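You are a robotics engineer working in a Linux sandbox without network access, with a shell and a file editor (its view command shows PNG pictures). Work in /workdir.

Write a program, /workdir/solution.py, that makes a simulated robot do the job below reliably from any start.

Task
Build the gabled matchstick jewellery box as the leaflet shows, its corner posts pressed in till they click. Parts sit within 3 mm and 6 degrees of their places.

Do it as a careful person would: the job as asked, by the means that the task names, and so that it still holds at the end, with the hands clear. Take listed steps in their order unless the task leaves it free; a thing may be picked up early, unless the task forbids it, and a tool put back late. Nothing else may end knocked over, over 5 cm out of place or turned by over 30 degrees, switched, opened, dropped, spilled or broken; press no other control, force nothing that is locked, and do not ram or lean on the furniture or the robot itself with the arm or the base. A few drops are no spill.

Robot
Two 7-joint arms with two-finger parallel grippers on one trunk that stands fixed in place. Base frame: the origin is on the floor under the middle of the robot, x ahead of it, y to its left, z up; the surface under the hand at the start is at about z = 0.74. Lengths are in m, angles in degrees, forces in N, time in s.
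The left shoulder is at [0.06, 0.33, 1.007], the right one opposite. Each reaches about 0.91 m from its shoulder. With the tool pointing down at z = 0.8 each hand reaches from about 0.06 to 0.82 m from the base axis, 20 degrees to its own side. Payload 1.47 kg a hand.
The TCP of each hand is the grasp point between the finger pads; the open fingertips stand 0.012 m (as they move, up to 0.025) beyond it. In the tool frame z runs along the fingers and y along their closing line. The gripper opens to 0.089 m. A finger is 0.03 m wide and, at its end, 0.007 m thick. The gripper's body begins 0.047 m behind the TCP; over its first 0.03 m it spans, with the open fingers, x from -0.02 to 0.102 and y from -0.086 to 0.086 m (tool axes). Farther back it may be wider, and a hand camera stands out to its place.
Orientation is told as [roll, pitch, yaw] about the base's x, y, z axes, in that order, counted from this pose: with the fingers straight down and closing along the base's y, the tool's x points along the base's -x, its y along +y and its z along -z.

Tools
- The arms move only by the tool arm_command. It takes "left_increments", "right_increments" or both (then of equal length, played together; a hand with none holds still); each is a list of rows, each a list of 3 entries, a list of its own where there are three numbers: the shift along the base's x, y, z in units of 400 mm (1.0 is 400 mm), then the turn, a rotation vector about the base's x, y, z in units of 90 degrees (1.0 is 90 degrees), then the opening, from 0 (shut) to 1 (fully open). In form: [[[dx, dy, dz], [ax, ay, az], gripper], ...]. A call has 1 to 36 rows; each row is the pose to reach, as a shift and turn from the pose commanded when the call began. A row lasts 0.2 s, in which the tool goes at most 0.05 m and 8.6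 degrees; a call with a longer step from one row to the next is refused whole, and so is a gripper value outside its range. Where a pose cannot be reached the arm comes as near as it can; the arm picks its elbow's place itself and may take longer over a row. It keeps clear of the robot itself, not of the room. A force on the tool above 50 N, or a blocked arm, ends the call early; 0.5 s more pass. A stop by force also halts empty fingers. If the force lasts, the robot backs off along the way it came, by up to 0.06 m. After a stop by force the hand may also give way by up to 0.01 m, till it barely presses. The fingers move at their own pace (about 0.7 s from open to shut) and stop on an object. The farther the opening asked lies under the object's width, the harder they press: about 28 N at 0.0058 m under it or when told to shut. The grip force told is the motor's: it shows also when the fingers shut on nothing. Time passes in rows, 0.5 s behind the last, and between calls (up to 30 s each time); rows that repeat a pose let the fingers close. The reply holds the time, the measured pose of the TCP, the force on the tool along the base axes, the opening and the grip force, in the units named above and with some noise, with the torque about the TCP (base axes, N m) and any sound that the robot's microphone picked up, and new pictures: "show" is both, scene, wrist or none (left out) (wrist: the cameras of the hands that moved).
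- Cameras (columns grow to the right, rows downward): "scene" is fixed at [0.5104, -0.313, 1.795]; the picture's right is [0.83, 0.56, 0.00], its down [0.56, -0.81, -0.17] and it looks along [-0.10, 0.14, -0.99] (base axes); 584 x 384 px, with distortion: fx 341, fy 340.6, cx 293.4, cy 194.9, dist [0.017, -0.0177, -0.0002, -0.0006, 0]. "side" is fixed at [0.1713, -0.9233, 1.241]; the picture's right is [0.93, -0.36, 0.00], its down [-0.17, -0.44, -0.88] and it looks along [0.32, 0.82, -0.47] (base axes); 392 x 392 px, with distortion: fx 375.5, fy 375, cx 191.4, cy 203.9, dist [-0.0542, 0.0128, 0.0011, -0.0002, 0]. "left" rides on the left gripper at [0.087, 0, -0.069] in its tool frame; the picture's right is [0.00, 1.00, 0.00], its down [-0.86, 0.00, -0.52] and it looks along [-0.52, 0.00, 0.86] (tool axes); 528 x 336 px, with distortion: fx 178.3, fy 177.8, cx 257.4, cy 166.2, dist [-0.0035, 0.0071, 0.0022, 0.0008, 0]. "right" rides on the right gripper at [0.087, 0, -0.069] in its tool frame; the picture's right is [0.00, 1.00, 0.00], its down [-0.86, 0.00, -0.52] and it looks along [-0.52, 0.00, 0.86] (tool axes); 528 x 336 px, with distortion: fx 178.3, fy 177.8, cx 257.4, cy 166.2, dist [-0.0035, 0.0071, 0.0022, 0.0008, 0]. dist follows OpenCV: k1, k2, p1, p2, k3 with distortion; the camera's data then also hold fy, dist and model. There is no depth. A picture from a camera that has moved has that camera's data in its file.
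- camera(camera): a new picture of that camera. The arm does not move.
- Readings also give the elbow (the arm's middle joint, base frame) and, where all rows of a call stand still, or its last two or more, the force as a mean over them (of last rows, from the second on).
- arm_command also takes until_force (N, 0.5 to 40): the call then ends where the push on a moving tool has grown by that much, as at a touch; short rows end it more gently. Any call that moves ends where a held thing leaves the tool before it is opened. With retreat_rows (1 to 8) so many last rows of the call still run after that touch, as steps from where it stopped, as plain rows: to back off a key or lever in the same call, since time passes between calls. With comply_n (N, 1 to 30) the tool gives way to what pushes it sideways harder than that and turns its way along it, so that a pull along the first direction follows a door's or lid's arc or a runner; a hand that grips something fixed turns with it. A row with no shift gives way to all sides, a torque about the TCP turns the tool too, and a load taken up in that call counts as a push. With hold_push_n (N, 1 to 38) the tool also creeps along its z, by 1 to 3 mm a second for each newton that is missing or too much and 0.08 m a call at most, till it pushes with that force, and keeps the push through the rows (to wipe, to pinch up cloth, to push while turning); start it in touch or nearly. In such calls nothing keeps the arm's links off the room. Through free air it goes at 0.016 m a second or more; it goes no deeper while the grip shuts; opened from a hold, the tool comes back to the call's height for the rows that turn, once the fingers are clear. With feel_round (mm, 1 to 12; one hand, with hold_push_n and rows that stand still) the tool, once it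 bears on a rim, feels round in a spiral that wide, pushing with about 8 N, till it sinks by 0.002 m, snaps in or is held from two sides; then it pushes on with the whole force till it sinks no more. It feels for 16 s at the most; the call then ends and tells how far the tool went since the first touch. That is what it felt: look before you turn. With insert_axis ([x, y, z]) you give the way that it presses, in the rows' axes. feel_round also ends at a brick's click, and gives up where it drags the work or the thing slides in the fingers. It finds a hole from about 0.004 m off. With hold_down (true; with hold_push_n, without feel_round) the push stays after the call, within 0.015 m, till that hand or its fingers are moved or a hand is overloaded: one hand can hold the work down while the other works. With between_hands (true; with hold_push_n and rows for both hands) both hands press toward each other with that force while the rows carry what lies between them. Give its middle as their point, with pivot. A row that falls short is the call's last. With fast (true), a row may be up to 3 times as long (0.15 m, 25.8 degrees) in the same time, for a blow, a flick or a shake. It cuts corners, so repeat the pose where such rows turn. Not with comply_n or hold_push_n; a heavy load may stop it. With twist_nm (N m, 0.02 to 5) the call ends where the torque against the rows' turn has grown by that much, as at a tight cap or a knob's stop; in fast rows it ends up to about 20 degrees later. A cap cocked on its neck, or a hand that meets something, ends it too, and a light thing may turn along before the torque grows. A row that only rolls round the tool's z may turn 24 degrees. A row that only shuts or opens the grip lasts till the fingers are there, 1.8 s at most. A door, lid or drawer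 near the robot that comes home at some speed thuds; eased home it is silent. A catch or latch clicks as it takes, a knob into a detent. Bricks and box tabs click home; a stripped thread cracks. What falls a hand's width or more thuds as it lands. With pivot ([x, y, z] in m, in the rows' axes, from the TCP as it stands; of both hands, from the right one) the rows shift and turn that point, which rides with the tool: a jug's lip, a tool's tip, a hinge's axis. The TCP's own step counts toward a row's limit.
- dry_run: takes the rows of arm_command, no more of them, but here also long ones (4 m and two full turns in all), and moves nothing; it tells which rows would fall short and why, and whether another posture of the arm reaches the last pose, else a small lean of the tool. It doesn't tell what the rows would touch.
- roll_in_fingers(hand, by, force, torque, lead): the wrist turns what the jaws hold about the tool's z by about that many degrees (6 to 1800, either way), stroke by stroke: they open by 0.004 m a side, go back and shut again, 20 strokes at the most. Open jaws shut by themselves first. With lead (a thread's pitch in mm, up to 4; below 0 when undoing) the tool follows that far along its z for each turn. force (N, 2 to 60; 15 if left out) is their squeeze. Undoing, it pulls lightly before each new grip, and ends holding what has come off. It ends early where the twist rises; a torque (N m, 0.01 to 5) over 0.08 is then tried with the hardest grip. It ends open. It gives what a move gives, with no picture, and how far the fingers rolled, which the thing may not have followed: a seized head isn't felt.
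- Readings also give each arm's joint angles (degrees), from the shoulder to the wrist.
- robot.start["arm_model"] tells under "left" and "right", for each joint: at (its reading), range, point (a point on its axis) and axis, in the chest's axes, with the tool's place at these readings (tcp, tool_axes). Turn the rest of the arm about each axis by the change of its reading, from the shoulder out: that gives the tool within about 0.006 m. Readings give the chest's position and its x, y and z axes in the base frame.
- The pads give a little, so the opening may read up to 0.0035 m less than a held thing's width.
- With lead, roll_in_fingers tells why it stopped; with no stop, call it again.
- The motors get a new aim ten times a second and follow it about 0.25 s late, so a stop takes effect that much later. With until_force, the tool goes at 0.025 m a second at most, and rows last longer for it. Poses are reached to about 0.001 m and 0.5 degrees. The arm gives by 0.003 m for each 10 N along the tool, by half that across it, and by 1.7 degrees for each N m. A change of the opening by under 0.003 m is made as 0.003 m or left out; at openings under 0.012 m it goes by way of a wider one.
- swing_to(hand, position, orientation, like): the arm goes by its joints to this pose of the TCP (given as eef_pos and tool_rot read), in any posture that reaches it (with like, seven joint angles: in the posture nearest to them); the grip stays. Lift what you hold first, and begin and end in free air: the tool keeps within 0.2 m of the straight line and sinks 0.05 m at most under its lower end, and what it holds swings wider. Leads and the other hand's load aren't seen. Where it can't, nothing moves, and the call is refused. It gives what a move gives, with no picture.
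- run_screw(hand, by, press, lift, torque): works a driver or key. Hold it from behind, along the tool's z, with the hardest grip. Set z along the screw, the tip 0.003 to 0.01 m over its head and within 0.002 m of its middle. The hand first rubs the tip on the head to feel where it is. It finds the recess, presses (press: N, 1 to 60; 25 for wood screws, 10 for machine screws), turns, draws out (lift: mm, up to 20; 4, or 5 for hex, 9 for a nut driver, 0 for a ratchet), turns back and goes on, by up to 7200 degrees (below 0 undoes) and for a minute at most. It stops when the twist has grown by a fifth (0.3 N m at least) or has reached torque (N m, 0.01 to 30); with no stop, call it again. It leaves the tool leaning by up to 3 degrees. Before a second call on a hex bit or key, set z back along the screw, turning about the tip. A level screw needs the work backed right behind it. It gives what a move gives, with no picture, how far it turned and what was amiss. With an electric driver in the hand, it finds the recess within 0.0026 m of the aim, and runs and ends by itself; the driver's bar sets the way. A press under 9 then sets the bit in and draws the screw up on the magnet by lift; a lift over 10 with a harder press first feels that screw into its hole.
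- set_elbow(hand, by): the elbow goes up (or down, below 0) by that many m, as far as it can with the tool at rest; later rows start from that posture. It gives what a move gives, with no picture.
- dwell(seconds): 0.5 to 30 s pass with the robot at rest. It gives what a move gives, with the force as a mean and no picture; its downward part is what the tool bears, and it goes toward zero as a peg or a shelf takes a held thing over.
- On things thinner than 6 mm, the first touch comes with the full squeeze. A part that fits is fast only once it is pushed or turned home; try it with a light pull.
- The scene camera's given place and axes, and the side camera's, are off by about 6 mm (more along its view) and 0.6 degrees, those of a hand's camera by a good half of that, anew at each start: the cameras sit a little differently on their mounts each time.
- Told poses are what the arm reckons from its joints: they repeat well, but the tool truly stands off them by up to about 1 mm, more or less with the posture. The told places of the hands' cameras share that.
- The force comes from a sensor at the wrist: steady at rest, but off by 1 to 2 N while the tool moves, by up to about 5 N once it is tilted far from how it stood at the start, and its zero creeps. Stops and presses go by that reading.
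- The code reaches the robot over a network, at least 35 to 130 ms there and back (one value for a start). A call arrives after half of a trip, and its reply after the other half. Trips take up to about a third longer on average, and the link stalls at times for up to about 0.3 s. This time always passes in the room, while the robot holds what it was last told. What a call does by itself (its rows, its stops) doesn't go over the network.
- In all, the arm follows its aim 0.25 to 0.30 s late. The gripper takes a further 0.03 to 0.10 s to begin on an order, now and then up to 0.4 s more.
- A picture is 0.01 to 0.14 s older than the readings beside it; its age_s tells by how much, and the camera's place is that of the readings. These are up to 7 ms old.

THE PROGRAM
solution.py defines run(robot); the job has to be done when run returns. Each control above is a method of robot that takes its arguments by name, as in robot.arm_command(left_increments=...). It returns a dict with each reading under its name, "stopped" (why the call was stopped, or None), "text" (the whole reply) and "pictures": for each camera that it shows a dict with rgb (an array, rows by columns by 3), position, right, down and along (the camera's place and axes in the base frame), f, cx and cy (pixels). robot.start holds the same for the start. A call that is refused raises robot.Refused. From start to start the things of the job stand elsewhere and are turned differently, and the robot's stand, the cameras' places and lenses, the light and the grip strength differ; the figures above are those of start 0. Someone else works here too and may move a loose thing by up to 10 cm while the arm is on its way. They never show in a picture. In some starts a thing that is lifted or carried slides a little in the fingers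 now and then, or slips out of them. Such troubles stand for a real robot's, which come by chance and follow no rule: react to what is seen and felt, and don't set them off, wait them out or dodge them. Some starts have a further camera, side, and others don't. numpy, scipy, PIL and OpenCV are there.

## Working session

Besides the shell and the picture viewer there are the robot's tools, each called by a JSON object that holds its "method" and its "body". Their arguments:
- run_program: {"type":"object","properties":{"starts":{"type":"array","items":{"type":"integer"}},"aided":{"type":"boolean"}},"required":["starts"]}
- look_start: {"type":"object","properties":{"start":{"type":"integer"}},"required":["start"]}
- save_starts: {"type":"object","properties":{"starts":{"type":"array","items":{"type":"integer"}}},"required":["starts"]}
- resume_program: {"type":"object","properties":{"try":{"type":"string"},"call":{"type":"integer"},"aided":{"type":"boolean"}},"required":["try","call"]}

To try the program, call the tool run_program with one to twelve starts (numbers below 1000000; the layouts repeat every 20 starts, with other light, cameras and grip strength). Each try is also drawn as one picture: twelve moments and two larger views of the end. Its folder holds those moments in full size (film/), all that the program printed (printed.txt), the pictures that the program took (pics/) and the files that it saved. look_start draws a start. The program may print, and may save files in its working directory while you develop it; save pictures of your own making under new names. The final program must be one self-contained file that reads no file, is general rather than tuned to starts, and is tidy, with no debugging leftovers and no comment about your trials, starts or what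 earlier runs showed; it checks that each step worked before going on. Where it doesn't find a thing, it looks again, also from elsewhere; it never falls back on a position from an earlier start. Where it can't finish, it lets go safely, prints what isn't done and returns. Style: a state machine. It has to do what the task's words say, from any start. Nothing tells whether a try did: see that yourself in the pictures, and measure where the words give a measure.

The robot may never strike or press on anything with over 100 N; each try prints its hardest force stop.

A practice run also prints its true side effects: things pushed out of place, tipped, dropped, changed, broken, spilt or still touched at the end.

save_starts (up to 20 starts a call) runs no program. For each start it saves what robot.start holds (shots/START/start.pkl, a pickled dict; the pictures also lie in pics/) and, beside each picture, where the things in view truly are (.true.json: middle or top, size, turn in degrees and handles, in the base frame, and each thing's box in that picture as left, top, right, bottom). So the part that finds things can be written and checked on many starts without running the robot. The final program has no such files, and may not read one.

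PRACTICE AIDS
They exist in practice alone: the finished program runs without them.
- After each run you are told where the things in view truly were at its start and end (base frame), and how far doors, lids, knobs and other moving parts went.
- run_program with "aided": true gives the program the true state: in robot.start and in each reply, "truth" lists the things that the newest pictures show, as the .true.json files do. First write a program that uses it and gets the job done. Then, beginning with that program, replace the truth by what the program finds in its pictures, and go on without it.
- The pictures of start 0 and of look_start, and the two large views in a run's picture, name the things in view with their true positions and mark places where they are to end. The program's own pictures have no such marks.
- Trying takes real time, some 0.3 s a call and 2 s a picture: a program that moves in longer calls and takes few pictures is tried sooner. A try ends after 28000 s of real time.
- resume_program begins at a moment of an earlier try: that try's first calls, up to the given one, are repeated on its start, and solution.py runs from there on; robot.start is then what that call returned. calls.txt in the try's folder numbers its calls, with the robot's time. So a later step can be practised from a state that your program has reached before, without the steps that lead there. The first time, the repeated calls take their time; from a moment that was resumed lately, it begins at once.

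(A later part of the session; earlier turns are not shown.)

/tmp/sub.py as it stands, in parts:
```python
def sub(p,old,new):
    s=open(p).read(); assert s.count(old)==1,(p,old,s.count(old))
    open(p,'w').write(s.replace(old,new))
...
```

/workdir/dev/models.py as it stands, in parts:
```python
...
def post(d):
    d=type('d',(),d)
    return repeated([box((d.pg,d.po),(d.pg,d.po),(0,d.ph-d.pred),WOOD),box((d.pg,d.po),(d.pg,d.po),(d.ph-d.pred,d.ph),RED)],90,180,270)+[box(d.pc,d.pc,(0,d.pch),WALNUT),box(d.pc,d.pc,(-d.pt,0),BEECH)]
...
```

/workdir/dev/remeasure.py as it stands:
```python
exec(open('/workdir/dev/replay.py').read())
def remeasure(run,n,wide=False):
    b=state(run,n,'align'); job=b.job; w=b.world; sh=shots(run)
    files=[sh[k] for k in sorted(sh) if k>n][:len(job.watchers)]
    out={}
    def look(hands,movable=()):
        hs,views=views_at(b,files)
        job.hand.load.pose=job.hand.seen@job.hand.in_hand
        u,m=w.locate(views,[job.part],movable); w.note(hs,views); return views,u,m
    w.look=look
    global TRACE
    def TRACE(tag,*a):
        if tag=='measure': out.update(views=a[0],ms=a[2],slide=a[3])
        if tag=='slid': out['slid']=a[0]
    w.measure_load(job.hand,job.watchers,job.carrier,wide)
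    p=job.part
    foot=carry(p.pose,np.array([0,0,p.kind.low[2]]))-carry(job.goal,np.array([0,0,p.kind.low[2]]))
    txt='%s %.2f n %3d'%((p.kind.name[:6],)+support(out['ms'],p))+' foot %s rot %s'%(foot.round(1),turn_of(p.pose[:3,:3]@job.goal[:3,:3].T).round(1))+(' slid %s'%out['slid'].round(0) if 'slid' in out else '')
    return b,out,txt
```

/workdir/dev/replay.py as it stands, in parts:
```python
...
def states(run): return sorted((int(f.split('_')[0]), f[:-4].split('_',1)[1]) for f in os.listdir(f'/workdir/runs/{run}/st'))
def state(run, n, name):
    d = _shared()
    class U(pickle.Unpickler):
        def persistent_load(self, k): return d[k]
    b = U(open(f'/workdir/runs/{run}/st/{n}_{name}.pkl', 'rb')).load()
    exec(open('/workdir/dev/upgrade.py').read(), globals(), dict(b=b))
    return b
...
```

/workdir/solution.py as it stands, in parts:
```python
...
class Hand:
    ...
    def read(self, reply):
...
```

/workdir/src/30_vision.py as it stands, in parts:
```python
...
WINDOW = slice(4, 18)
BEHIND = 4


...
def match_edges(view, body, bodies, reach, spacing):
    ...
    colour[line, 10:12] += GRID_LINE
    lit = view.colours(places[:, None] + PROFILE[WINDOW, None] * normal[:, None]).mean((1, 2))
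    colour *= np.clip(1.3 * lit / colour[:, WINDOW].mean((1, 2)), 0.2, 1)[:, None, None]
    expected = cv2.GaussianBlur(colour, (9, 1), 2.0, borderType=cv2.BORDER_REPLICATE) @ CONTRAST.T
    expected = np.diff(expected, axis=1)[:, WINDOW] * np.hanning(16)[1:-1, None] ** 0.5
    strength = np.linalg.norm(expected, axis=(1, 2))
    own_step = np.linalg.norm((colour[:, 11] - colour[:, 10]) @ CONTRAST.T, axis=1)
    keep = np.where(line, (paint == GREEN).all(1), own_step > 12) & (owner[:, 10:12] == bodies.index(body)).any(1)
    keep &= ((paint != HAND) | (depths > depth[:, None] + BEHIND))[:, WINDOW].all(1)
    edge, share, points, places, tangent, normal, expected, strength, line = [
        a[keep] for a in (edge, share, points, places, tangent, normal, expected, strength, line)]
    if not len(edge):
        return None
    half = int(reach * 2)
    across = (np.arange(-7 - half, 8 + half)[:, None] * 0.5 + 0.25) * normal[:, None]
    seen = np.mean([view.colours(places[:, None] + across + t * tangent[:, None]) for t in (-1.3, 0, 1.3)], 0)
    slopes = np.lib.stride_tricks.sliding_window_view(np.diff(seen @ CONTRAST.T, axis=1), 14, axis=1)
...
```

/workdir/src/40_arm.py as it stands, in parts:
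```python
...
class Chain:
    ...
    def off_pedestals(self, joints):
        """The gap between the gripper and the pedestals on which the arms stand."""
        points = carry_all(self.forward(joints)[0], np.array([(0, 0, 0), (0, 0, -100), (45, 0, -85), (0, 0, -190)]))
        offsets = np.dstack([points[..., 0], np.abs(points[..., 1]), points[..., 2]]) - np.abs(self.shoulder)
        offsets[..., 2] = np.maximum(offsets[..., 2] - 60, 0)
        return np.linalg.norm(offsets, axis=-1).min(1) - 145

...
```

View /workdir/v/a.png

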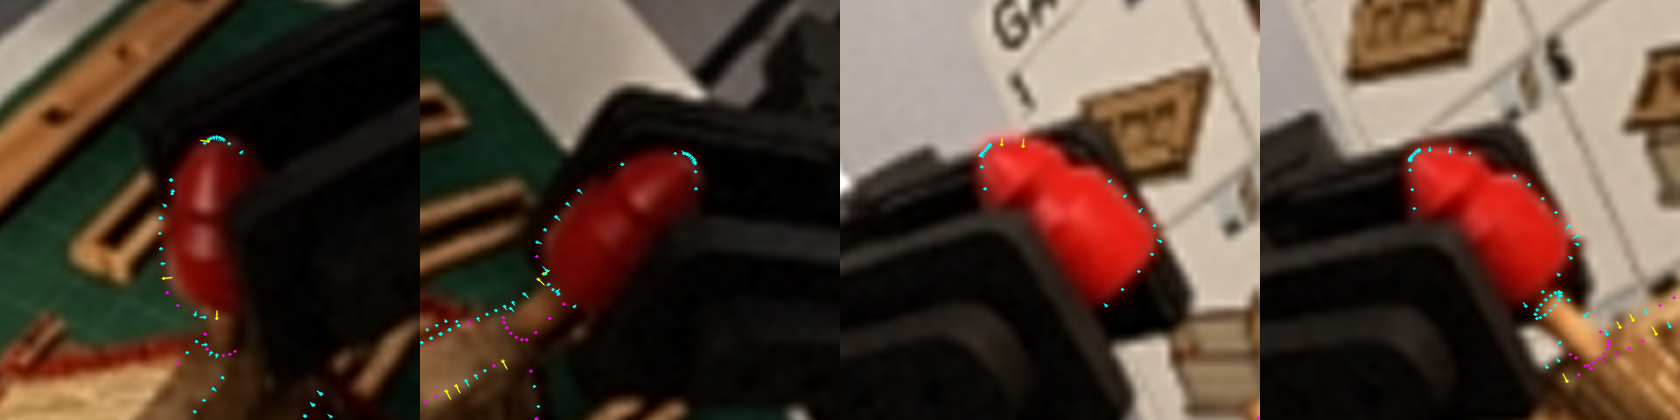

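```bash
cd /workdir && cat > dev/attempts.py <<'E'
import glob,re,sys,collections
res=collections.defaultdict(list)
for f in sorted(sum([glob.glob(f'/workdir/runs/{r}_start*/log.txt') for r in sys.argv[1:]],[])):
    cur=None
    for l in open(f):
        m=re.match(r'#\d+ \d+s approach (.*?) (left|right) cost \S+ lean (\d+)/(\d+)',l)
        if m: cur=[m[1],int(m[4]),0,'STOP' in l,f.split('/')[-2][9:]]; res[m[1]].append(cur)
        elif re.match(r'#\d+ \d+s insert',l) and cur: cur[2]+=1
for k,v in res.items():
    v=[c for c in v if c[2] and not c[3]]
    print(k,len(v),dict(sorted(collections.Counter(c[2] for c in v).items())),[(c[4],c[1],c[2]) for c in v if c[2]>4])
print([(c[1],c[2]) for c in res['finial'] if c[2] and c[1]>25 and not c[3]])
E
python3 dev/attempts.py 021 024 027 028
```

```text
post 116 {1: 116} []
cushion 19 {1: 19} []
dish 37 {1: 37} []
long wall 49 {1: 26, 2: 5, 3: 7, 4: 4, 6: 2, 7: 1, 8: 1, 12: 2, 16: 1} [('30', 0, 6), ('34', 42, 6), ('37', 56, 16), ('37', 42, 8), ('41', 80, 7), ('42', 58, 12), ('58', 61, 12)]
end wall 41 {1: 21, 2: 8, 3: 2, 4: 8, 10: 1, 15: 1} [('32', 0, 10), ('46', 62, 15)]
lid 20 {1: 19, 2: 1} []
gable 43 {1: 29, 2: 4, 3: 4, 4: 2, 6: 1, 7: 2, 16: 1} [('44', 0, 7), ('56', 36, 7), ('56', 48, 16), ('56', 54, 6)]
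roof panel 52 {1: 47, 2: 3, 3: 2} []
ridge 18 {1: 17, 15: 1} [('34', 0, 15)]
finial 26 {1: 22, 2: 2, 10: 1, 16: 1} [('34', 0, 10), ('104', 80, 16)]
[(90, 1), (40, 1), (50, 1), (90, 1), (80, 16), (70, 2), (40, 1), (89, 1)]
```

```bash
cd /workdir && cat > /tmp/e3.py <<'E'
exec(open('/tmp/sub.py').read())
p='src/30_vision.py'
sub(p,'BEHIND = 4\n','')
sub(p,'depth[:, None] + BEHIND','depth[:, None] + 4')
E
python3 /tmp/e3.py && cat > /tmp/t.py <<'E'
exec(open('/workdir/dev/replay.py').read())
b=state('028_start106',285,'recover'); h=b.world.hands[1]
print(h.chain.off_pedestals(h.joints))
# how near do the recorded states of good runs come?
import collections
for run in ('028_start101','028_start105','028_start107','028_start106'):
    m=[]
    for n,s in states(run):
        if s in('grasp','carry','insert','verify','choose'):
            b=state(run,n,s)
            m+=[(round(float(h.chain.off_pedestals(h.joints)[0])),n,s,h.name) for h in b.world.hands]
    print(run,sorted(m)[:4])
E
python3 /tmp/t.py
./build.sh dev/trace.py && python3 -c "import ast;ast.parse(open('solution.py').read())"
```

```text
[-39.93]
028_start101 [(151, 951, 'choose', 'right'), (173, 1013, 'grasp', 'left'), (173, 1016, 'carry', 'left'), (174, 54, 'choose', 'left')]
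028_start105 [(87, 233, 'insert', 'right'), (87, 246, 'verify', 'right'), (87, 249, 'choose', 'right'), (87, 317, 'carry', 'left')]
028_start107 [(88, 236, 'choose', 'left'), (104, 55, 'choose', 'right'), (108, 1047, 'choose', 'right'), (123, 478, 'choose', 'right')]
028_start106 [(30, 452, 'choose', 'right'), (31, 625, 'choose', 'right'), (36, 566, 'choose', 'right'), (37, 393, 'choose', 'right')]
2828 solution.py
```

{"method": "run_program", "body": {"starts": [108,109,110,111,112,114,115,116], "aided": true}}

```text
start 108: the program ran to its end; ended at 1619 s after 1047 calls; force stops 0; side effects: none; picture: runs/029_start108/film.png
truly, at the start (base frame, m): ring cushion middle [0.315, -0.345, 0.763], turned 118.0 degrees; earring dish middle [0.348, -0.207, 0.763], turned 38.0 degrees; earring dish middle [0.275, -0.278, 0.758], turned 0.0 degrees; long wall middle [0.577, 0.295, 0.788], turned -90.0 degrees; long wall middle [0.53, 0.295, 0.788], turned -90.0 degrees; end wall middle [0.483, 0.35, 0.788], turned -90.0 degrees; end wall middle [0.483, 0.24, 0.788], turned -90.0 degrees; lid board middle [0.362, 0.025, 0.769], turned -90.0 degrees; gable end middle [0.382, 0.3, 0.778], turned -90.0 degrees; gable end middle [0.434, 0.3, 0.778], turned 90.0 degrees; roof panel middle [0.437, -0.2, 0.762], turned -90.0 degrees; roof panel middle [0.549, -0.2, 0.762], turned 90.0 degrees; ridge middle [0.512, -0.343, 0.769], turned 0.0 degrees; finial middle [0.438, -0.309, 0.762], turned 3.0 degrees; finial middle [0.497, -0.3, 0.762], turned 41.0 degrees; corner post middle [0.323, 0.395, 0.794], turned -90.0 degrees
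truly, at the end (base frame, m): ring cushion middle [0.519, 0.025, 0.769], turned 90.0 degrees; earring dish middle [0.519, 0.072, 0.769], turned 90.0 degrees; earring dish middle [0.519, -0.022, 0.769], turned 90.0 degrees; long wall middle [0.561, 0.025, 0.804], turned -90.0 degrees; long wall middle [0.476, 0.025, 0.804], turned 90.0 degrees; end wall middle [0.519, 0.105, 0.804], turned -180.0 degrees; end wall middle [0.519, -0.056, 0.804], turned 0.0 degrees; lid board middle [0.519, 0.025, 0.857], turned -89.0 degrees; gable end middle [0.518, 0.099, 0.874], turned -179.0 degrees; gable end middle [0.519, -0.049, 0.874], turned 1.0 degrees; roof panel middle [0.481, 0.023, 0.877], turned -89.0 degrees; roof panel middle [0.556, 0.025, 0.877], turned 91.0 degrees; ridge middle [0.519, 0.024, 0.905], turned 91.0 degrees; finial middle [0.519, 0.082, 0.923], turned 27.0 degrees; finial middle [0.52, -0.034, 0.923], turned -129.0 degrees; corner post middle [0.476, -0.055, 0.8], turned 0.0 degrees
Hitch: there is no way over for the roof panel.
END #1047 2889s hitches 1 left 0

start 109: the program ran to its end; ended at 1793 s after 1202 calls; force stops 0; side effects: none; picture: runs/029_start109/film.png
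truly, at the start (base frame, m): ring cushion middle [0.396, -0.139, 0.763], turned -36.0 degrees; earring dish middle [0.406, -0.371, 0.763], turned 156.0 degrees; earring dish middle [0.446, -0.235, 0.763], turned 26.0 degrees; long wall middle [0.677, 0.295, 0.788], turned -90.0 degrees; long wall middle [0.63, 0.295, 0.788], turned -90.0 degrees; end wall middle [0.583, 0.35, 0.788], turned -90.0 degrees; end wall middle [0.583, 0.24, 0.788], turned -90.0 degrees; lid board middle [0.462, 0.025, 0.769], turned -90.0 degrees; gable end middle [0.482, 0.3, 0.778], turned -90.0 degrees; gable end middle [0.534, 0.3, 0.778], turned 90.0 degrees; roof panel middle [0.537, -0.2, 0.762], turned -90.0 degrees; roof panel middle [0.649, -0.2, 0.762], turned 90.0 degrees; ridge middle [0.612, -0.343, 0.769], turned 0.0 degrees; finial middle [0.54, -0.104, 0.762], turned -87.0 degrees; finial middle [0.506, -0.315, 0.762], turned 108.0 degrees; corner post middle [0.423, 0.395, 0.794], turned -90.0 degrees
truly, at the end (base frame, m): ring cushion middle [0.619, 0.025, 0.769], turned -90.0 degrees; earring dish middle [0.619, 0.072, 0.769], turned -90.0 degrees; earring dish middle [0.619, -0.022, 0.769], turned 90.0 degrees; long wall middle [0.661, 0.024, 0.804], turned -90.0 degrees; long wall middle [0.576, 0.025, 0.804], turned 90.0 degrees; end wall middle [0.619, 0.104, 0.804], turned 180.0 degrees; end wall middle [0.618, -0.055, 0.804], turned -180.0 degrees; lid board middle [0.619, 0.024, 0.857], turned -90.0 degrees; gable end middle [0.619, 0.098, 0.874], turned 180.0 degrees; gable end middle [0.619, -0.05, 0.874], turned 0.0 degrees; roof panel middle [0.582, 0.023, 0.877], turned -90.0 degrees; roof panel middle [0.656, 0.023, 0.877], turned 90.0 degrees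; ridge middle [0.619, 0.023, 0.905], turned 90.0 degrees; finial middle [0.62, 0.081, 0.924], turned 35.0 degrees; finial middle [0.62, -0.035, 0.923], turned -39.0 degrees; corner post middle [0.576, -0.055, 0.8], turned -90.0 degrees
Hitch: the end wall has left the fingers.
END #1202 3289s hitches 1 left 0

start 110: the program ran to its end; ended at 1618 s after 1092 calls; force stops 0; side effects: none; picture: runs/029_start110/film.png
truly, at the start (base frame, m): ring cushion middle [0.432, -0.133, 0.763], turned -90.0 degrees; earring dish middle [0.407, -0.202, 0.763], turned -177.0 degrees; earring dish middle [0.382, -0.371, 0.762], turned 113.0 degrees; long wall middle [0.677, 0.295, 0.788], turned -90.0 degrees; long wall middle [0.63, 0.295, 0.788], turned -90.0 degrees; end wall middle [0.583, 0.35, 0.788], turned -90.0 degrees; end wall middle [0.583, 0.24, 0.788], turned -90.0 degrees; lid board middle [0.462, 0.025, 0.769], turned -90.0 degrees; gable end middle [0.482, 0.3, 0.778], turned -90.0 degrees; gable end middle [0.534, 0.3, 0.778], turned 90.0 degrees; roof panel middle [0.537, -0.2, 0.762], turned -90.0 degrees; roof panel middle [0.649, -0.2, 0.762], turned 90.0 degrees; ridge middle [0.633, -0.349, 0.769], turned -33.0 degrees; finial middle [0.463, -0.179, 0.762], turned -147.0 degrees; finial middle [0.484, -0.309, 0.762], turned -86.0 degrees; corner post middle [0.423, 0.395, 0.794], turned -90.0 degrees
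truly, at the end (base frame, m): ring cushion middle [0.619, 0.025, 0.769], turned -90.0 degrees; earring dish middle [0.618, 0.072, 0.769], turned -90.0 degrees; earring dish middle [0.619, -0.022, 0.769], turned 90.0 degrees; long wall middle [0.661, 0.025, 0.804], turned -90.0 degrees; long wall middle [0.576, 0.025, 0.804], turned 90.0 degrees; end wall middle [0.619, -0.055, 0.804], turned -180.0 degrees; end wall middle [0.619, 0.105, 0.804], turned -180.0 degrees; lid board middle [0.619, 0.026, 0.857], turned -90.0 degrees; gable end middle [0.619, 0.1, 0.874], turned -180.0 degrees; gable end middle [0.619, -0.048, 0.874], turned 0.0 degrees; roof panel middle [0.582, 0.025, 0.877], turned -90.0 degrees; roof panel middle [0.656, 0.025, 0.877], turned 90.0 degrees; ridge middle [0.619, 0.025, 0.905], turned 90.0 degrees; finial middle [0.619, 0.083, 0.923], turned 166.0 degrees; finial middle [0.619, -0.033, 0.923], turned 143.0 degrees; corner post middle [0.661, 0.105, 0.8], turned -180.0 degrees
END #1092 2954s hitches 0 left 0

start 111: the program ran to its end; ended at 1613 s after 1083 calls; force stops 0; side effects: none; picture: runs/029_start111/film.png
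truly, at the start (base frame, m): ring cushion middle [0.377, -0.258, 0.76], turned -90.0 degrees; earring dish middle [0.451, -0.314, 0.763], turned -45.0 degrees; earring dish middle [0.39, -0.397, 0.763], turned 150.0 degrees; long wall middle [0.677, 0.195, 0.788], turned -90.0 degrees; long wall middle [0.63, 0.195, 0.788], turned -90.0 degrees; end wall middle [0.583, 0.25, 0.788], turned -90.0 degrees; end wall middle [0.583, 0.14, 0.788], turned -90.0 degrees; lid board middle [0.464, -0.017, 0.769], turned -88.0 degrees; gable end middle [0.482, 0.2, 0.778], turned -90.0 degrees; gable end middle [0.534, 0.2, 0.778], turned 90.0 degrees; roof panel middle [0.537, -0.3, 0.762], turned -90.0 degrees; roof panel middle [0.649, -0.3, 0.762], turned 90.0 degrees; ridge middle [0.612, -0.443, 0.769], turned 0.0 degrees; finial middle [0.422, -0.513, 0.747], turned 8.0 degrees; finial middle [0.504, -0.432, 0.762], turned 125.0 degrees; corner post middle [0.423, 0.295, 0.794], turned -90.0 degrees
truly, at the end (base frame, m): ring cushion middle [0.619, -0.075, 0.769], turned -90.0 degrees; earring dish middle [0.619, -0.029, 0.769], turned -90.0 degrees; earring dish middle [0.62, -0.123, 0.769], turned -90.0 degrees; long wall middle [0.661, -0.075, 0.804], turned -90.0 degrees; long wall middle [0.576, -0.075, 0.804], turned -90.0 degrees; end wall middle [0.619, 0.005, 0.804], turned -180.0 degrees; end wall middle [0.62, -0.155, 0.804], turned -180.0 degrees; lid board middle [0.619, -0.075, 0.857], turned -90.0 degrees; gable end middle [0.619, -0.001, 0.874], turned 180.0 degrees; gable end middle [0.619, -0.149, 0.874], turned 0.0 degrees; roof panel middle [0.582, -0.075, 0.877], turned -90.0 degrees; roof panel middle [0.656, -0.075, 0.877], turned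 90.0 degrees; ridge middle [0.619, -0.075, 0.905], turned 90.0 degrees; finial middle [0.619, -0.017, 0.923], turned 158.0 degrees; finial middle [0.619, -0.133, 0.923], turned -159.0 degrees; corner post middle [0.577, -0.155, 0.8], turned 0.0 degrees
END #1083 2824s hitches 0 left 0

start 112: the program ran to its end; ended at 1736 s after 1125 calls; force stops 0; side effects: none; picture: runs/029_start112/film.png
truly, at the start (base frame, m): ring cushion middle [0.414, -0.12, 0.763], turned 3.0 degrees; earring dish middle [0.367, -0.22, 0.763], turned -2.0 degrees; earring dish middle [0.462, -0.365, 0.763], turned 115.0 degrees; long wall middle [0.627, 0.295, 0.788], turned -90.0 degrees; long wall middle [0.58, 0.295, 0.788], turned -90.0 degrees; end wall middle [0.533, 0.35, 0.788], turned -90.0 degrees; end wall middle [0.533, 0.24, 0.788], turned -90.0 degrees; lid board middle [0.412, 0.025, 0.769], turned -90.0 degrees; gable end middle [0.432, 0.3, 0.778], turned -90.0 degrees; gable end middle [0.484, 0.3, 0.778], turned 90.0 degrees; roof panel middle [0.487, -0.2, 0.762], turned -90.0 degrees; roof panel middle [0.599, -0.2, 0.762], turned 90.0 degrees; ridge middle [0.644, -0.349, 0.769], turned -4.0 degrees; finial middle [0.321, -0.273, 0.747], turned -96.0 degrees; finial middle [0.548, -0.369, 0.762], turned 6.0 degrees; corner post middle [0.373, 0.395, 0.794], turned -90.0 degrees
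truly, at the end (base frame, m): ring cushion middle [0.569, 0.025, 0.769], turned 90.0 degrees; earring dish middle [0.569, 0.072, 0.769], turned 90.0 degrees; earring dish middle [0.568, -0.022, 0.769], turned 90.0 degrees; long wall middle [0.611, 0.025, 0.804], turned -90.0 degrees; long wall middle [0.526, 0.026, 0.804], turned 90.0 degrees; end wall middle [0.568, 0.105, 0.804], turned -180.0 degrees; end wall middle [0.569, -0.055, 0.804], turned 0.0 degrees; lid board middle [0.567, 0.025, 0.857], turned -90.0 degrees; gable end middle [0.567, 0.099, 0.874], turned 180.0 degrees; gable end middle [0.567, -0.049, 0.874], turned 0.0 degrees; roof panel middle [0.53, 0.025, 0.877], turned -90.0 degrees; roof panel middle [0.604, 0.025, 0.877], turned 90.0 degrees; ridge middle [0.567, 0.025, 0.905], turned 90.0 degrees; finial middle [0.567, -0.033, 0.923], turned 69.0 degrees; finial middle [0.567, 0.083, 0.923], turned 96.0 degrees; corner post middle [0.526, 0.105, 0.8], turned -90.0 degrees
END #1125 3269s hitches 0 left 0

start 114: the program ran to its end; ended at 1745 s after 1104 calls; force stops 0; side effects: none; picture: runs/029_start114/film.png
truly, at the start (base frame, m): ring cushion middle [0.297, -0.173, 0.763], turned -27.0 degrees; earring dish middle [0.332, -0.257, 0.763], turned -90.0 degrees; earring dish middle [0.325, -0.346, 0.763], turned 94.0 degrees; long wall middle [0.577, 0.245, 0.788], turned -90.0 degrees; long wall middle [0.53, 0.245, 0.788], turned -90.0 degrees; end wall middle [0.483, 0.3, 0.788], turned -90.0 degrees; end wall middle [0.483, 0.19, 0.788], turned -90.0 degrees; lid board middle [0.362, -0.025, 0.769], turned -90.0 degrees; gable end middle [0.382, 0.25, 0.778], turned -90.0 degrees; gable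 end middle [0.434, 0.25, 0.778], turned 90.0 degrees; roof panel middle [0.437, -0.25, 0.762], turned -90.0 degrees; roof panel middle [0.59, -0.315, 0.762], turned -6.0 degrees; ridge middle [0.512, -0.393, 0.769], turned 0.0 degrees; finial middle [0.402, -0.351, 0.762], turned -72.0 degrees; finial middle [0.536, -0.429, 0.762], turned -4.0 degrees; corner post middle [0.323, 0.345, 0.794], turned -90.0 degrees
truly, at the end (base frame, m): ring cushion middle [0.518, -0.024, 0.769], turned -90.0 degrees; earring dish middle [0.52, -0.072, 0.769], turned 90.0 degrees; earring dish middle [0.519, 0.022, 0.769], turned 90.0 degrees; long wall middle [0.561, -0.025, 0.804], turned -90.0 degrees; long wall middle [0.476, -0.025, 0.804], turned -90.0 degrees; end wall middle [0.519, 0.055, 0.804], turned -180.0 degrees; end wall middle [0.519, -0.104, 0.804], turned -180.0 degrees; lid board middle [0.518, -0.025, 0.857], turned -90.0 degrees; gable end middle [0.518, 0.049, 0.874], turned 180.0 degrees; gable end middle [0.518, -0.099, 0.874], turned 0.0 degrees; roof panel middle [0.481, -0.025, 0.877], turned -90.0 degrees; roof panel middle [0.556, -0.025, 0.877], turned 90.0 degrees; ridge middle [0.518, -0.024, 0.905], turned 90.0 degrees; finial middle [0.518, -0.082, 0.923], turned -45.0 degrees; finial middle [0.518, 0.034, 0.923], turned -46.0 degrees; corner post middle [0.477, -0.105, 0.8], turned -90.0 degrees
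END #1103 3152s hitches 0 left 0

start 115: the program ran to its end; ended at 2040 s after 1313 calls; force stops 0; side effects: none; picture: runs/029_start115/film.png
truly, at the start (base frame, m): ring cushion middle [0.438, -0.477, 0.763], turned -102.0 degrees; earring dish middle [0.482, -0.307, 0.763], turned -90.0 degrees; earring dish middle [0.538, -0.437, 0.763], turned -113.0 degrees; long wall middle [0.727, 0.195, 0.788], turned -90.0 degrees; long wall middle [0.68, 0.195, 0.788], turned -90.0 degrees; end wall middle [0.633, 0.25, 0.788], turned -90.0 degrees; end wall middle [0.633, 0.14, 0.788], turned -90.0 degrees; lid board middle [0.512, -0.075, 0.769], turned -90.0 degrees; gable end middle [0.532, 0.2, 0.778], turned -90.0 degrees; gable end middle [0.584, 0.2, 0.778], turned 90.0 degrees; roof panel middle [0.589, -0.285, 0.762], turned 76.0 degrees; roof panel middle [0.717, -0.326, 0.762], turned 108.0 degrees; ridge middle [0.662, -0.443, 0.769], turned 0.0 degrees; finial middle [0.416, -0.25, 0.747], turned -23.0 degrees; finial middle [0.442, -0.419, 0.762], turned 0.0 degrees; corner post middle [0.473, 0.295, 0.794], turned -90.0 degrees
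truly, at the end (base frame, m): ring cushion middle [0.668, -0.074, 0.769], turned 90.0 degrees; earring dish middle [0.669, -0.122, 0.769], turned -90.0 degrees; earring dish middle [0.668, -0.028, 0.769], turned -90.0 degrees; long wall middle [0.712, -0.074, 0.804], turned -90.0 degrees; long wall middle [0.626, -0.075, 0.804], turned -90.0 degrees; end wall middle [0.669, 0.006, 0.804], turned 0.0 degrees; end wall middle [0.669, -0.154, 0.804], turned -180.0 degrees; lid board middle [0.67, -0.074, 0.857], turned -90.0 degrees; gable end middle [0.67, -0.148, 0.874], turned 0.0 degrees; gable end middle [0.669, 0.0, 0.874], turned -180.0 degrees; roof panel middle [0.707, -0.074, 0.877], turned 90.0 degrees; roof panel middle [0.632, -0.074, 0.877], turned -90.0 degrees; ridge middle [0.669, -0.074, 0.905], turned 90.0 degrees; finial middle [0.669, -0.016, 0.923], turned 113.0 degrees; finial middle [0.67, -0.132, 0.923], turned 131.0 degrees; corner post middle [0.626, 0.006, 0.8], turned -180.0 degrees
Hitch: the post has left the fingers.
Hitch: the post has left the fingers.
Hitch: the end wall has left the fingers.
END #1313 3539s hitches 3 left 0

start 116: the program ran to its end; ended at 2037 s after 1263 calls; force stops 0; side effects: none; picture: runs/029_start116/film.png
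truly, at the start (base frame, m): ring cushion middle [0.355, -0.28, 0.763], turned -18.0 degrees; earring dish middle [0.273, -0.527, 0.758], turned 6.0 degrees; earring dish middle [0.276, -0.455, 0.758], turned -180.0 degrees; long wall middle [0.577, 0.145, 0.788], turned -90.0 degrees; long wall middle [0.53, 0.145, 0.788], turned -90.0 degrees; end wall middle [0.483, 0.2, 0.788], turned -90.0 degrees; end wall middle [0.483, 0.09, 0.788], turned -90.0 degrees; lid board middle [0.362, -0.125, 0.769], turned -90.0 degrees; gable end middle [0.382, 0.15, 0.778], turned -90.0 degrees; gable end middle [0.434, 0.15, 0.778], turned 90.0 degrees; roof panel middle [0.437, -0.35, 0.762], turned -90.0 degrees; roof panel middle [0.549, -0.35, 0.762], turned 90.0 degrees; ridge middle [0.604, -0.501, 0.769], turned 41.0 degrees; finial middle [0.327, -0.363, 0.762], turned 43.0 degrees; finial middle [0.334, -0.507, 0.763], turned 149.0 degrees; corner post middle [0.323, 0.245, 0.794], turned -90.0 degrees
truly, at the end (base frame, m): ring cushion middle [0.519, -0.126, 0.769], turned 90.0 degrees; earring dish middle [0.518, -0.078, 0.769], turned -90.0 degrees; earring dish middle [0.519, -0.172, 0.769], turned -90.0 degrees; long wall middle [0.476, -0.126, 0.804], turned -90.0 degrees; long wall middle [0.561, -0.125, 0.804], turned -90.0 degrees; end wall middle [0.519, -0.045, 0.804], turned 180.0 degrees; end wall middle [0.519, -0.205, 0.804], turned 180.0 degrees; lid board middle [0.519, -0.125, 0.857], turned -90.0 degrees; gable end middle [0.519, -0.05, 0.874], turned -180.0 degrees; gable end middle [0.519, -0.199, 0.874], turned 0.0 degrees; roof panel middle [0.482, -0.125, 0.877], turned -90.0 degrees; roof panel middle [0.556, -0.124, 0.877], turned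 90.0 degrees; ridge middle [0.519, -0.124, 0.905], turned 90.0 degrees; finial middle [0.519, -0.066, 0.923], turned 21.0 degrees; finial middle [0.519, -0.182, 0.923], turned -122.0 degrees; corner post middle [0.477, -0.205, 0.8], turned -180.0 degrees
Hitch: the end wall does not sit in its place.
END #1263 3642s hitches 1 left 0
```

```bash
cd /workdir && for s in 108 116; do echo == $s; grep -v "carrier\|width" runs/029_start$s/log.txt | sed -e 's/np.float64//g' | cut -c1-175 | grep -B12 -A9 HITCH; done; python3 dev/attempts.py 029; grep -c "SWINGDEV" runs/029*/log.txt; grep -h "REFUSED\|leant\|CRASH" runs/029*/log.txt | cut -c1-150 | sort | uniq -c
```

```text
== 108
    insert h 5.68 F [ 0.  -0.2 -0.1] M [0. 0. 0.] lat [ 0.08 -0.17]
    insert h 3.38 F [-0.1  0.  -0.3] M [-0.01 -0.01  0.  ] lat [-0.03 -0.07]
    insert h 0.38 F [-0.3  0.1 -0.1] M [-0.03 -0.04 -0.01] lat [-0.04  0.13]
    insert h -0.13 F [-0.5 -0.2  2.8] M [-0.05  0.12 -0.01] lat [0.12 0.29]
#742 2148s release 
#746 2160s verify 
    verify gable share 0.99 col 0.00 off [-0.31  0.09 -0.21] [ 0.51  0.13 -0.2 ] shift [1.41 0.85 0.27] true-seen [0.6 0.4 0.1] tilt 0 060_verify.jpg
#749 2165s choose 
#749 2167s approach roof panel left cost 5.3 lean 10/25 w 24 open 40/40 at [ 549. -201.  763.] to [549.  25. 869.]
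    pick roof panel share 0.97 col 0.93 off [0.25 0.23 0.  ] [ 0.   -0.01  0.14] shift [ 0.36 -0.99  1.18] true-seen [ 0.1  0.4 -1.1] tilt 0 061_pick.jpg
#758 2187s grasp 
#761 2196s carry 
    HITCH there is no way over for the roof panel
#762 2201s recover 
#765 2205s carry 
#776 2229s align watchers 2
    measure share 0.86 n 614 slide [-0.1 -0.1 -0.4  0.2 -0.2 -0.2] off [ 0.06 -0.37 34.81] [0.37 0.31 0.03] true-seen [ 0.2  0.5 -0.6] tilt 36 062_measure.jpg
    measure share 0.78 n 493 slide [ 0.5  0.5 -0.5  0.5 -0.2  0.1] off [ 0.69 -0.51 11.48] [ 0.03  0.2  -0.15] true-seen [-0.7  0.5 -0.3] tilt 35 063_measure.jpg
#789 2257s insert 
    insert h 7.99 F [ 0.  -0.1  0. ] M [0.02 0.01 0.  ] lat [-0.27  0.61]
    insert h 5.58 F [ 0.2  0.  -0.2] M [-0.01  0.05  0.  ] lat [0.02 0.51]
    insert h 2.48 F [ 0.  -0.2  0.1] M [ 0.03  0.   -0.02] lat [0.2  0.41]
== 116
    measure share 0.52 n 118 slide [ 0.3  0.9 -0.7 -0.1  0.3 -0.1] off [ 0.64 -0.15 90.8 ] [-0.25  0.06  0.54] true-seen [-1.1  0.5 -0.2] tilt 0 056_measure.jpg
    measure share 0.39 n 127 slide [-0.3  0.7 -0.6 -0.2  0.  -0.2] off [-0.24  0.43 77.45] [-0.32  0.47  0.04] true-seen [-0.4 -0.1  0.1] tilt 0 057_measure.jpg
#748 2323s insert 
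    insert h 73.34 F [-0.1 -0.1  0.3] M [ 0.02 -0.01  0.  ] lat [0.21 0.05]
    insert h 71.55 F [-0.4  0.2  0.2] M [-0.04 -0.06  0.  ] lat [-0.6  -0.15]
    insert h 68.94 F [-0.5 -0.2  0.2] M [ 0.03 -0.07  0.  ] lat [-0.41 -0.25]
    insert h 3.64 F [-0.4 -0.2  0.2] M [ 0.03 -0.05  0.  ] lat [-0.2 -0.3]
    insert h 0.94 F [-0.5 -0.1  0. ] M [ 0.01 -0.07  0.  ] lat [-0.11 -0.3 ]
    insert h -0.06 F [-1.1 -0.3  3.9] M [ 0.    0.09 -0.01] lat [-0.12 -0.  ]
#754 2348s release 
#758 2361s verify 
    verify end wall share 0.83 col 0.00 off [-0.37 -2.38  0.07] [-2.76 -0.22  0.31] shift [ 0.41  0.68 -0.51] true-seen [-0.3  2.7 -0.5] tilt 0 058_verify.jpg
    HITCH the end wall does not sit in its place
#761 2366s recover 
#764 2371s inspect 
#779 2414s choose 
#779 2414s choose 
#779 2417s approach end wall left cost 0.2 lean 0/0 w 5 open 21/21 at [483. 201. 788.] to [519. -45. 767.]
    pick end wall share 0.60 col 0.89 off [-0.11 -0.25  0.  ] [-0.   -0.   -0.25] shift [0.   0.73 0.56] true-seen [ 0.1 -0.8 -0.3] tilt 0 059_pick.jpg
#785 2446s grasp 
#788 2456s carry 
#796 2478s align watchers 2
post 32 {1: 32} []
dish 16 {1: 16} []
cushion 8 {1: 8} []
long wall 16 {1: 8, 2: 2, 3: 2, 4: 1, 8: 1, 10: 1, 13: 1} [('109', 0, 10), ('110', 0, 8), ('116', 0, 13)]
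end wall 16 {1: 13, 2: 1, 5: 2} [('109', 0, 5), ('112', 0, 5)]
lid 8 {1: 8} []
gable 16 {1: 12, 2: 2, 3: 1, 7: 1} [('115', 10, 7)]
roof panel 16 {1: 14, 2: 1, 7: 1} [('112', 5, 7)]
ridge 8 {1: 8} []
finial 16 {1: 16} []
[(50, 1), (80, 1), (50, 1)]
runs/029_start108/log.txt:2
runs/029_start109/log.txt:1
runs/029_start110/log.txt:1
runs/029_start111/log.txt:1
runs/029_start112/log.txt:0
runs/029_start114/log.txt:1
runs/029_start115/log.txt:1
runs/029_start116/log.txt:3
      1       REFUSED swing_to it found no way there; nothing moved
```

```bash
cd /workdir && cat > dev/tries.py <<'E'
import re,sys
# tries.py RUN kind min_attempts
run,kind,least=sys.argv[1],sys.argv[2],int(sys.argv[3])
blocks=re.split(r'(?m)^(?=#\d+ \d+s approach)',open(f'/workdir/runs/{run}/log.txt').read())
for b in blocks:
    if f'approach {kind}' in b[:60] and len(re.findall(r's insert',b))>=least:
        print(b.split('\n')[0][:120])
        for a in re.split(r'(?m)^(?=#\d+ \d+s align)',b)[1:]:
            ms=re.findall(r'measure share (\S+) n (\d+) slide \[(.*?)\] off \[(.*?)\] \[(.*?)\] *(true-seen \[.*?\])?.* (\d+)_measure',a)
            ins=re.findall(r'insert h (\S+) F \[(.*?)\] M \[(.*?)\] lat \[(.*?)\]',a)
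            f=lambda s:' '.join('%.1f'%float(x) for x in s.split())
            m=ms[-1] if ms else None
            print(' ',a.split()[0],a.split('\n')[0].split()[-1],'slid'*('slid [' in a), (m[0],m[1],'rot',f(m[4]),m[5][10:],m[6]) if m else '', '| h',[i[0] for i in ins][-3:], 'F',f(ins[-1][1]) if ins else '','M',ins[-1][2] if ins else '','lat',f(ins[0][3]) if ins else '')
E
python3 dev/tries.py 029_start116 "long wall" 6 | tr -d "'"; python3 dev/tries.py 029_start109 "long wall" 6| tr -d "'"; python3 dev/tries.py 029_start110 "long wall" 6| tr -d "'"
```

```text
#440 1428s approach long wall right cost 0.1 lean 0/0 w 5 open 21/21 at [530. 146. 788.] to [ 562. -125.  767.]
  #469 2  (0.80, 491, rot, 0.2 0.1 -0.2, [-0.7 -0.1  0.7], 031) | h [73.56, 72.06] F 1.1 0.0 1.1 M -0.05 -0.1   0.1  lat -0.2 0.0
  #488 2  (0.77, 470, rot, 0.0 0.3 0.0, [-1.2 -0.6  0.3], 032) | h [73.13, 72.03] F 0.4 -0.2 1.6 M -0.03  0.02  0.04 lat -0.2 0.5
  #498 2  (0.77, 470, rot, -0.0 -0.0 0.1, [-1.5 -0.   0.9], 033) | h [73.61, 72.11] F 2.0 1.0 2.3 M -0.13 -0.08  0.13 lat -0.4 -0.1
  #508 2  (0.75, 456, rot, 0.0 -0.2 -0.1, [-1.3 -0.3  0.3], 034) | h [73.31, 72.20] F -0.4 -0.9 1.9 M 0.09 0.05 0.02 lat 0.9 0.2
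  #518 2  (0.80, 490, rot, 0.1 -0.2 -0.1, [-1.5 -0.5  0.5], 035) | h [73.34, 72.44, 69.15] F 2.0 -0.2 1.2 M  0.03 -0.19  0.11 lat 0.4 -0.2
  #526 2  (0.77, 471, rot, -0.1 0.2 -0.0, [-1.2 -0.6  0.8], 036) | h [73.70, 72.60] F 0.0 -0.8 3.0 M 0.08 0.07 0.04 lat 0.1 0.9
  #539 2  (0.81, 333, rot, -0.1 0.1 -0.2, [-0.5 -0.7  0.4], 038) | h [73.66, 72.26] F 0.9 0.6 1.4 M -0.08 -0.04  0.07 lat -0.1 -0.2
  #554 2  (0.82, 337, rot, 0.3 0.2 -0.1, [-1.  -0.4  0.5], 039) | h [73.22, 72.53] F 1.5 0.7 3.0 M -0.01 -0.22  0.01 lat -0.6 -0.7
  #561 2  (0.82, 504, rot, -0.1 0.0 -0.1, [-0.8 -0.2  0.1], 040) | h [73.39, 70.99] F -0.5 0.3 0.3 M -0.07 -0.1   0.01 lat 1.2 1.1
  #570 2  (0.84, 515, rot, -0.2 0.0 -0.1, [-1.2  0.3 -0. ], 041) | h [73.47, 72.98] F 1.4 0.5 2.3 M -0.1  -0.17  0.08 lat -0.6 -0.2
  #580 2  (0.85, 350, rot, 0.4 0.3 -0.1, [-1.2 -0.6  0.6], 042) | h [73.41, 72.71] F 0.0 1.3 2.8 M -0.16  0.03  0.   lat 0.7 -1.3
  #590 2 slid (0.80, 485, rot, -0.2 0.1 0.2, [-0.9 -0.4  0.7], 044) | h [74.12] F 0.8 0.1 1.3 M  0.05 -0.03 -0.01 lat -0.9 0.5
  #610 2  (0.76, 467, rot, 0.2 0.3 -0.4, [-0.8 -0.3  1.1], 046) | h [3.78, 1.28, -0.52] F -1.4 -0.4 3.2 M  0.26 -0.08  0.07 lat 1.5 -0.0
#421 1192s approach long wall left cost 0.1 lean 0/0 w 5 open 21/21 at [678. 294. 788.] to [662.  25. 767.]
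  #446 2  (0.81, 521, rot, 0.1 0.1 0.2, [-1.   0.7  0.2], 031) | h [73.29, 72.10, 68.80] F 1.2 0.6 0.2 M -0.02 -0.12  0.01 lat 0.2 0.2
  #464 2  (0.80, 521, rot, 0.1 0.2 0.1, [-0.7  0.8  0.1], 032) | h [73.42, 71.92] F 0.3 -0.3 0.8 M  0.09 -0.08 -0.04 lat 0.5 -0.1
  #473 2  (0.80, 521, rot, -0.3 -0.3 0.1, [-1.4  0.5  0.6], 033) | h [73.26, 72.47] F 0.3 0.8 1.4 M -0.06  0.04  0.01 lat 1.1 -0.1
  #483 2  (0.80, 512, rot, 0.0 0.1 0.0, [-1.7  0.2 -0. ], 034) | h [74.24, 72.74] F 1.3 -0.2 1.6 M  0.11 -0.04 -0.08 lat -0.4 0.3
  #493 2  (0.82, 532, rot, -0.4 -0.2 0.2, [-0.9  0.1 -0.1], 035) | h [73.38, 72.28] F 0.5 -0.4 1.3 M  0.09  0.   -0.03 lat 0.5 0.9
  #502 2  (0.80, 514, rot, 0.1 0.1 0.2, [-0.9  0.5  0.8], 036) | h [73.04, 72.54] F 0.4 1.6 2.8 M -0.11  0.    0.02 lat 0.6 -0.6
  #527 2  (0.86, 500, rot, 0.0 0.4 -0.1, [-1.6  0.9  0.7], 037) | h [73.67, 71.97] F 0.8 0.4 1.2 M -0.14 -0.03  0.06 lat -0.2 -0.1
  #537 2  (0.87, 512, rot, -0.1 0.4 -0.2, [-1.7  0.9  0.4], 038) | h [73.24, 72.44] F 0.4 -0.8 1.4 M 0.08 0.01 0.01 lat 0.8 1.0
  #546 2  (0.76, 455, rot, 0.2 -0.1 -0.2, [-1.   1.3  0.8], 039) | h [73.77, 72.97] F -0.1 0.8 2.1 M -0.06  0.04 -0.01 lat -0.2 -1.4
  #556 2  (0.78, 461, rot, -0.1 -0.1 -0.1, [-1.3  1.6  0.8], 040) | h [3.97, 1.57, 0.07] F -1.4 1.0 3.0 M -0.06  0.02  0.   lat 0.8 -0.7
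#405 1223s approach long wall left cost 0.1 lean 0/0 w 5 open 21/21 at [677. 296. 788.] to [662.  25. 767.]
  #425 2  (0.84, 371, rot, 0.1 -0.1 -0.0, [-0.7 -0.5 -0.4], 031) | h [73.08, 71.57, 69.57] F 2.5 0.0 1.5 M -0.07 -0.17  0.   lat 0.1 0.1
  #440 2  (0.84, 365, rot, 0.3 0.1 0.1, [-1.  -0.3 -0.3], 032) | h [73.34, 72.24] F 0.6 0.0 1.2 M  0.06 -0.1  -0.04 lat 0.1 -0.0
  #447 2  (0.86, 377, rot, 0.2 -0.2 0.1, [-1.2 -0.5  0.5], 033) | h [73.74, 71.84] F 0.4 0.0 0.6 M -0.04 -0.11  0.03 lat 0.0 0.1
  #457 2  (0.84, 365, rot, -0.1 0.0 -0.1, [-1.1 -0.6 -0.2], 034) | h [73.87, 72.77] F 1.3 -0.2 2.2 M  0.06 -0.08 -0.03 lat -0.6 -0.1
  #465 2  (0.83, 368, rot, -0.1 0.1 -0.1, [-1.5 -0.8 -0.3], 035) | h [73.51, 72.31] F 1.0 -0.4 2.0 M  0.05 -0.01 -0.02 lat 0.1 0.8
  #473 2  (0.83, 362, rot, 0.2 -0.1 0.1, [-1.3 -0.4  0.3], 036) | h [73.75, 72.65] F 0.3 0.1 2.1 M  0.03 -0.07 -0.08 lat 0.4 -0.8
  #496 2  (0.87, 339, rot, -0.2 0.2 0.0, [-0.5  0.2  0.5], 037) | h [73.72, 72.52] F 0.4 1.1 2.4 M -0.07  0.07 -0.01 lat 0.3 -0.4
  #503 2  (0.86, 331, rot, 0.2 -0.1 -0.0, [-1.3 -0.   0. ], 038) | h [71.85, 68.65, 6.15] F -1.4 1.1 3.4 M -0.23  0.1  -0.01 lat 0.9 0.7
```

```bash
cd /workdir && cat > /tmp/t.py <<'E'
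import re,glob,numpy as np,collections
res=collections.defaultdict(list)
for f in sorted(glob.glob('/workdir/runs/02[4789]_start*/log.txt')):
    blocks=re.split(r'(?m)^(?=#\d+ \d+s approach)',open(f).read())
    cx=None
    posts=re.findall(r'approach post.* to \[ *(\S+) +(\S+) +767',open(f).read())
    if len(posts)<4: continue
    P=np.array(posts,float); c=(P.max(0)+P.min(0))/2
    for b in blocks:
        m=re.match(r'#\d+ \d+s approach (long wall|end wall|gable) (left|right) cost \S+ lean (\d+)/(\d+).* to \[ *(\S+) +(\S+) ',b)
        if not m or int(m[4])>12 or 'STOP' in b[:150]: continue
        ax=0 if m[1]=='long wall' else 1
        side=int(np.sign(float(m[5+ax])-c[ax]))
        fs=[]
        for a in re.split(r'(?m)^(?=#\d+ \d+s insert)',b)[1:]:
            ins=re.findall(r'insert h (\S+) F \[(.*?)\] M \[(.*?)\] lat \[(.*?)\]',a)
            if not ins: continue
            ok='release' in a
            e=ins[-1]; F=np.array(e[1].split(),float); lat=np.array(ins[0][3].split(),float)
            fs.append((ok,lat[ax],F[ax]))
        if fs: res[m[1],side,m[2]].append(fs)
for k,v in sorted(res.items()):
    first=[x[0] for x in v]
    print(k,len(v),'first ok',sum(x[0] for x in first),'F on first fail',np.round([x[2] for x in first if not x[0]],1),'lat at later success',np.round([x[-1][1] for x in v if len(x)>1 and x[-1][0]],1))
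E
python3 /tmp/t.py
```

```text
('end wall', -1, 'left') 13 first ok 6 F on first fail [-0.1  0.5 -0.1  0.5  0.7  0.9  0.9] lat at later success [ 0.   1.8  0.3 -0.1  0.1  0.8  0.7]
('end wall', -1, 'right') 7 first ok 5 F on first fail [-2.7 -0.4] lat at later success [-0.2 -0.1]
('end wall', 1, 'left') 23 first ok 16 F on first fail [0.  0.1 0.2 0.4 0.6 0.2 0.4] lat at later success [-0.2  0.1 -0.4  0.4  0.4 -0.3  0.4]
('gable', -1, 'left') 13 first ok 10 F on first fail [0.  0.2 0.3] lat at later success [-0.1 -0.1  0.6]
('gable', -1, 'right') 7 first ok 4 F on first fail [ 0.1 -0.2  0. ] lat at later success [-0.4  0.2 -0.4]
('gable', 1, 'left') 12 first ok 7 F on first fail [ 0.1 -0.6  0.   0.   0. ] lat at later success [-0.  -1.  -0.2  0.2 -0.4]
('gable', 1, 'right') 12 first ok 10 F on first fail [ 0.2 -0.4] lat at later success [ 0.  -0.2]
('long wall', -1, 'left') 23 first ok 13 F on first fail [ 1.3  0.9  0.8 -0.1 -0.6 -1.2 -0.5  0.9  0.   0.5] lat at later success [-0.2  1.1  1.1 -0.6  0.8 -0.8  0.1  1.   0.7]
('long wall', 1, 'left') 18 first ok 13 F on first fail [-0.1  1.4  1.2  2.5  1.6] lat at later success [ 0.5 -0.   0.8  0.9  0.4]
('long wall', 1, 'right') 2 first ok 0 F on first fail [0.7 1.1] lat at later success [0.1 1.5]
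```

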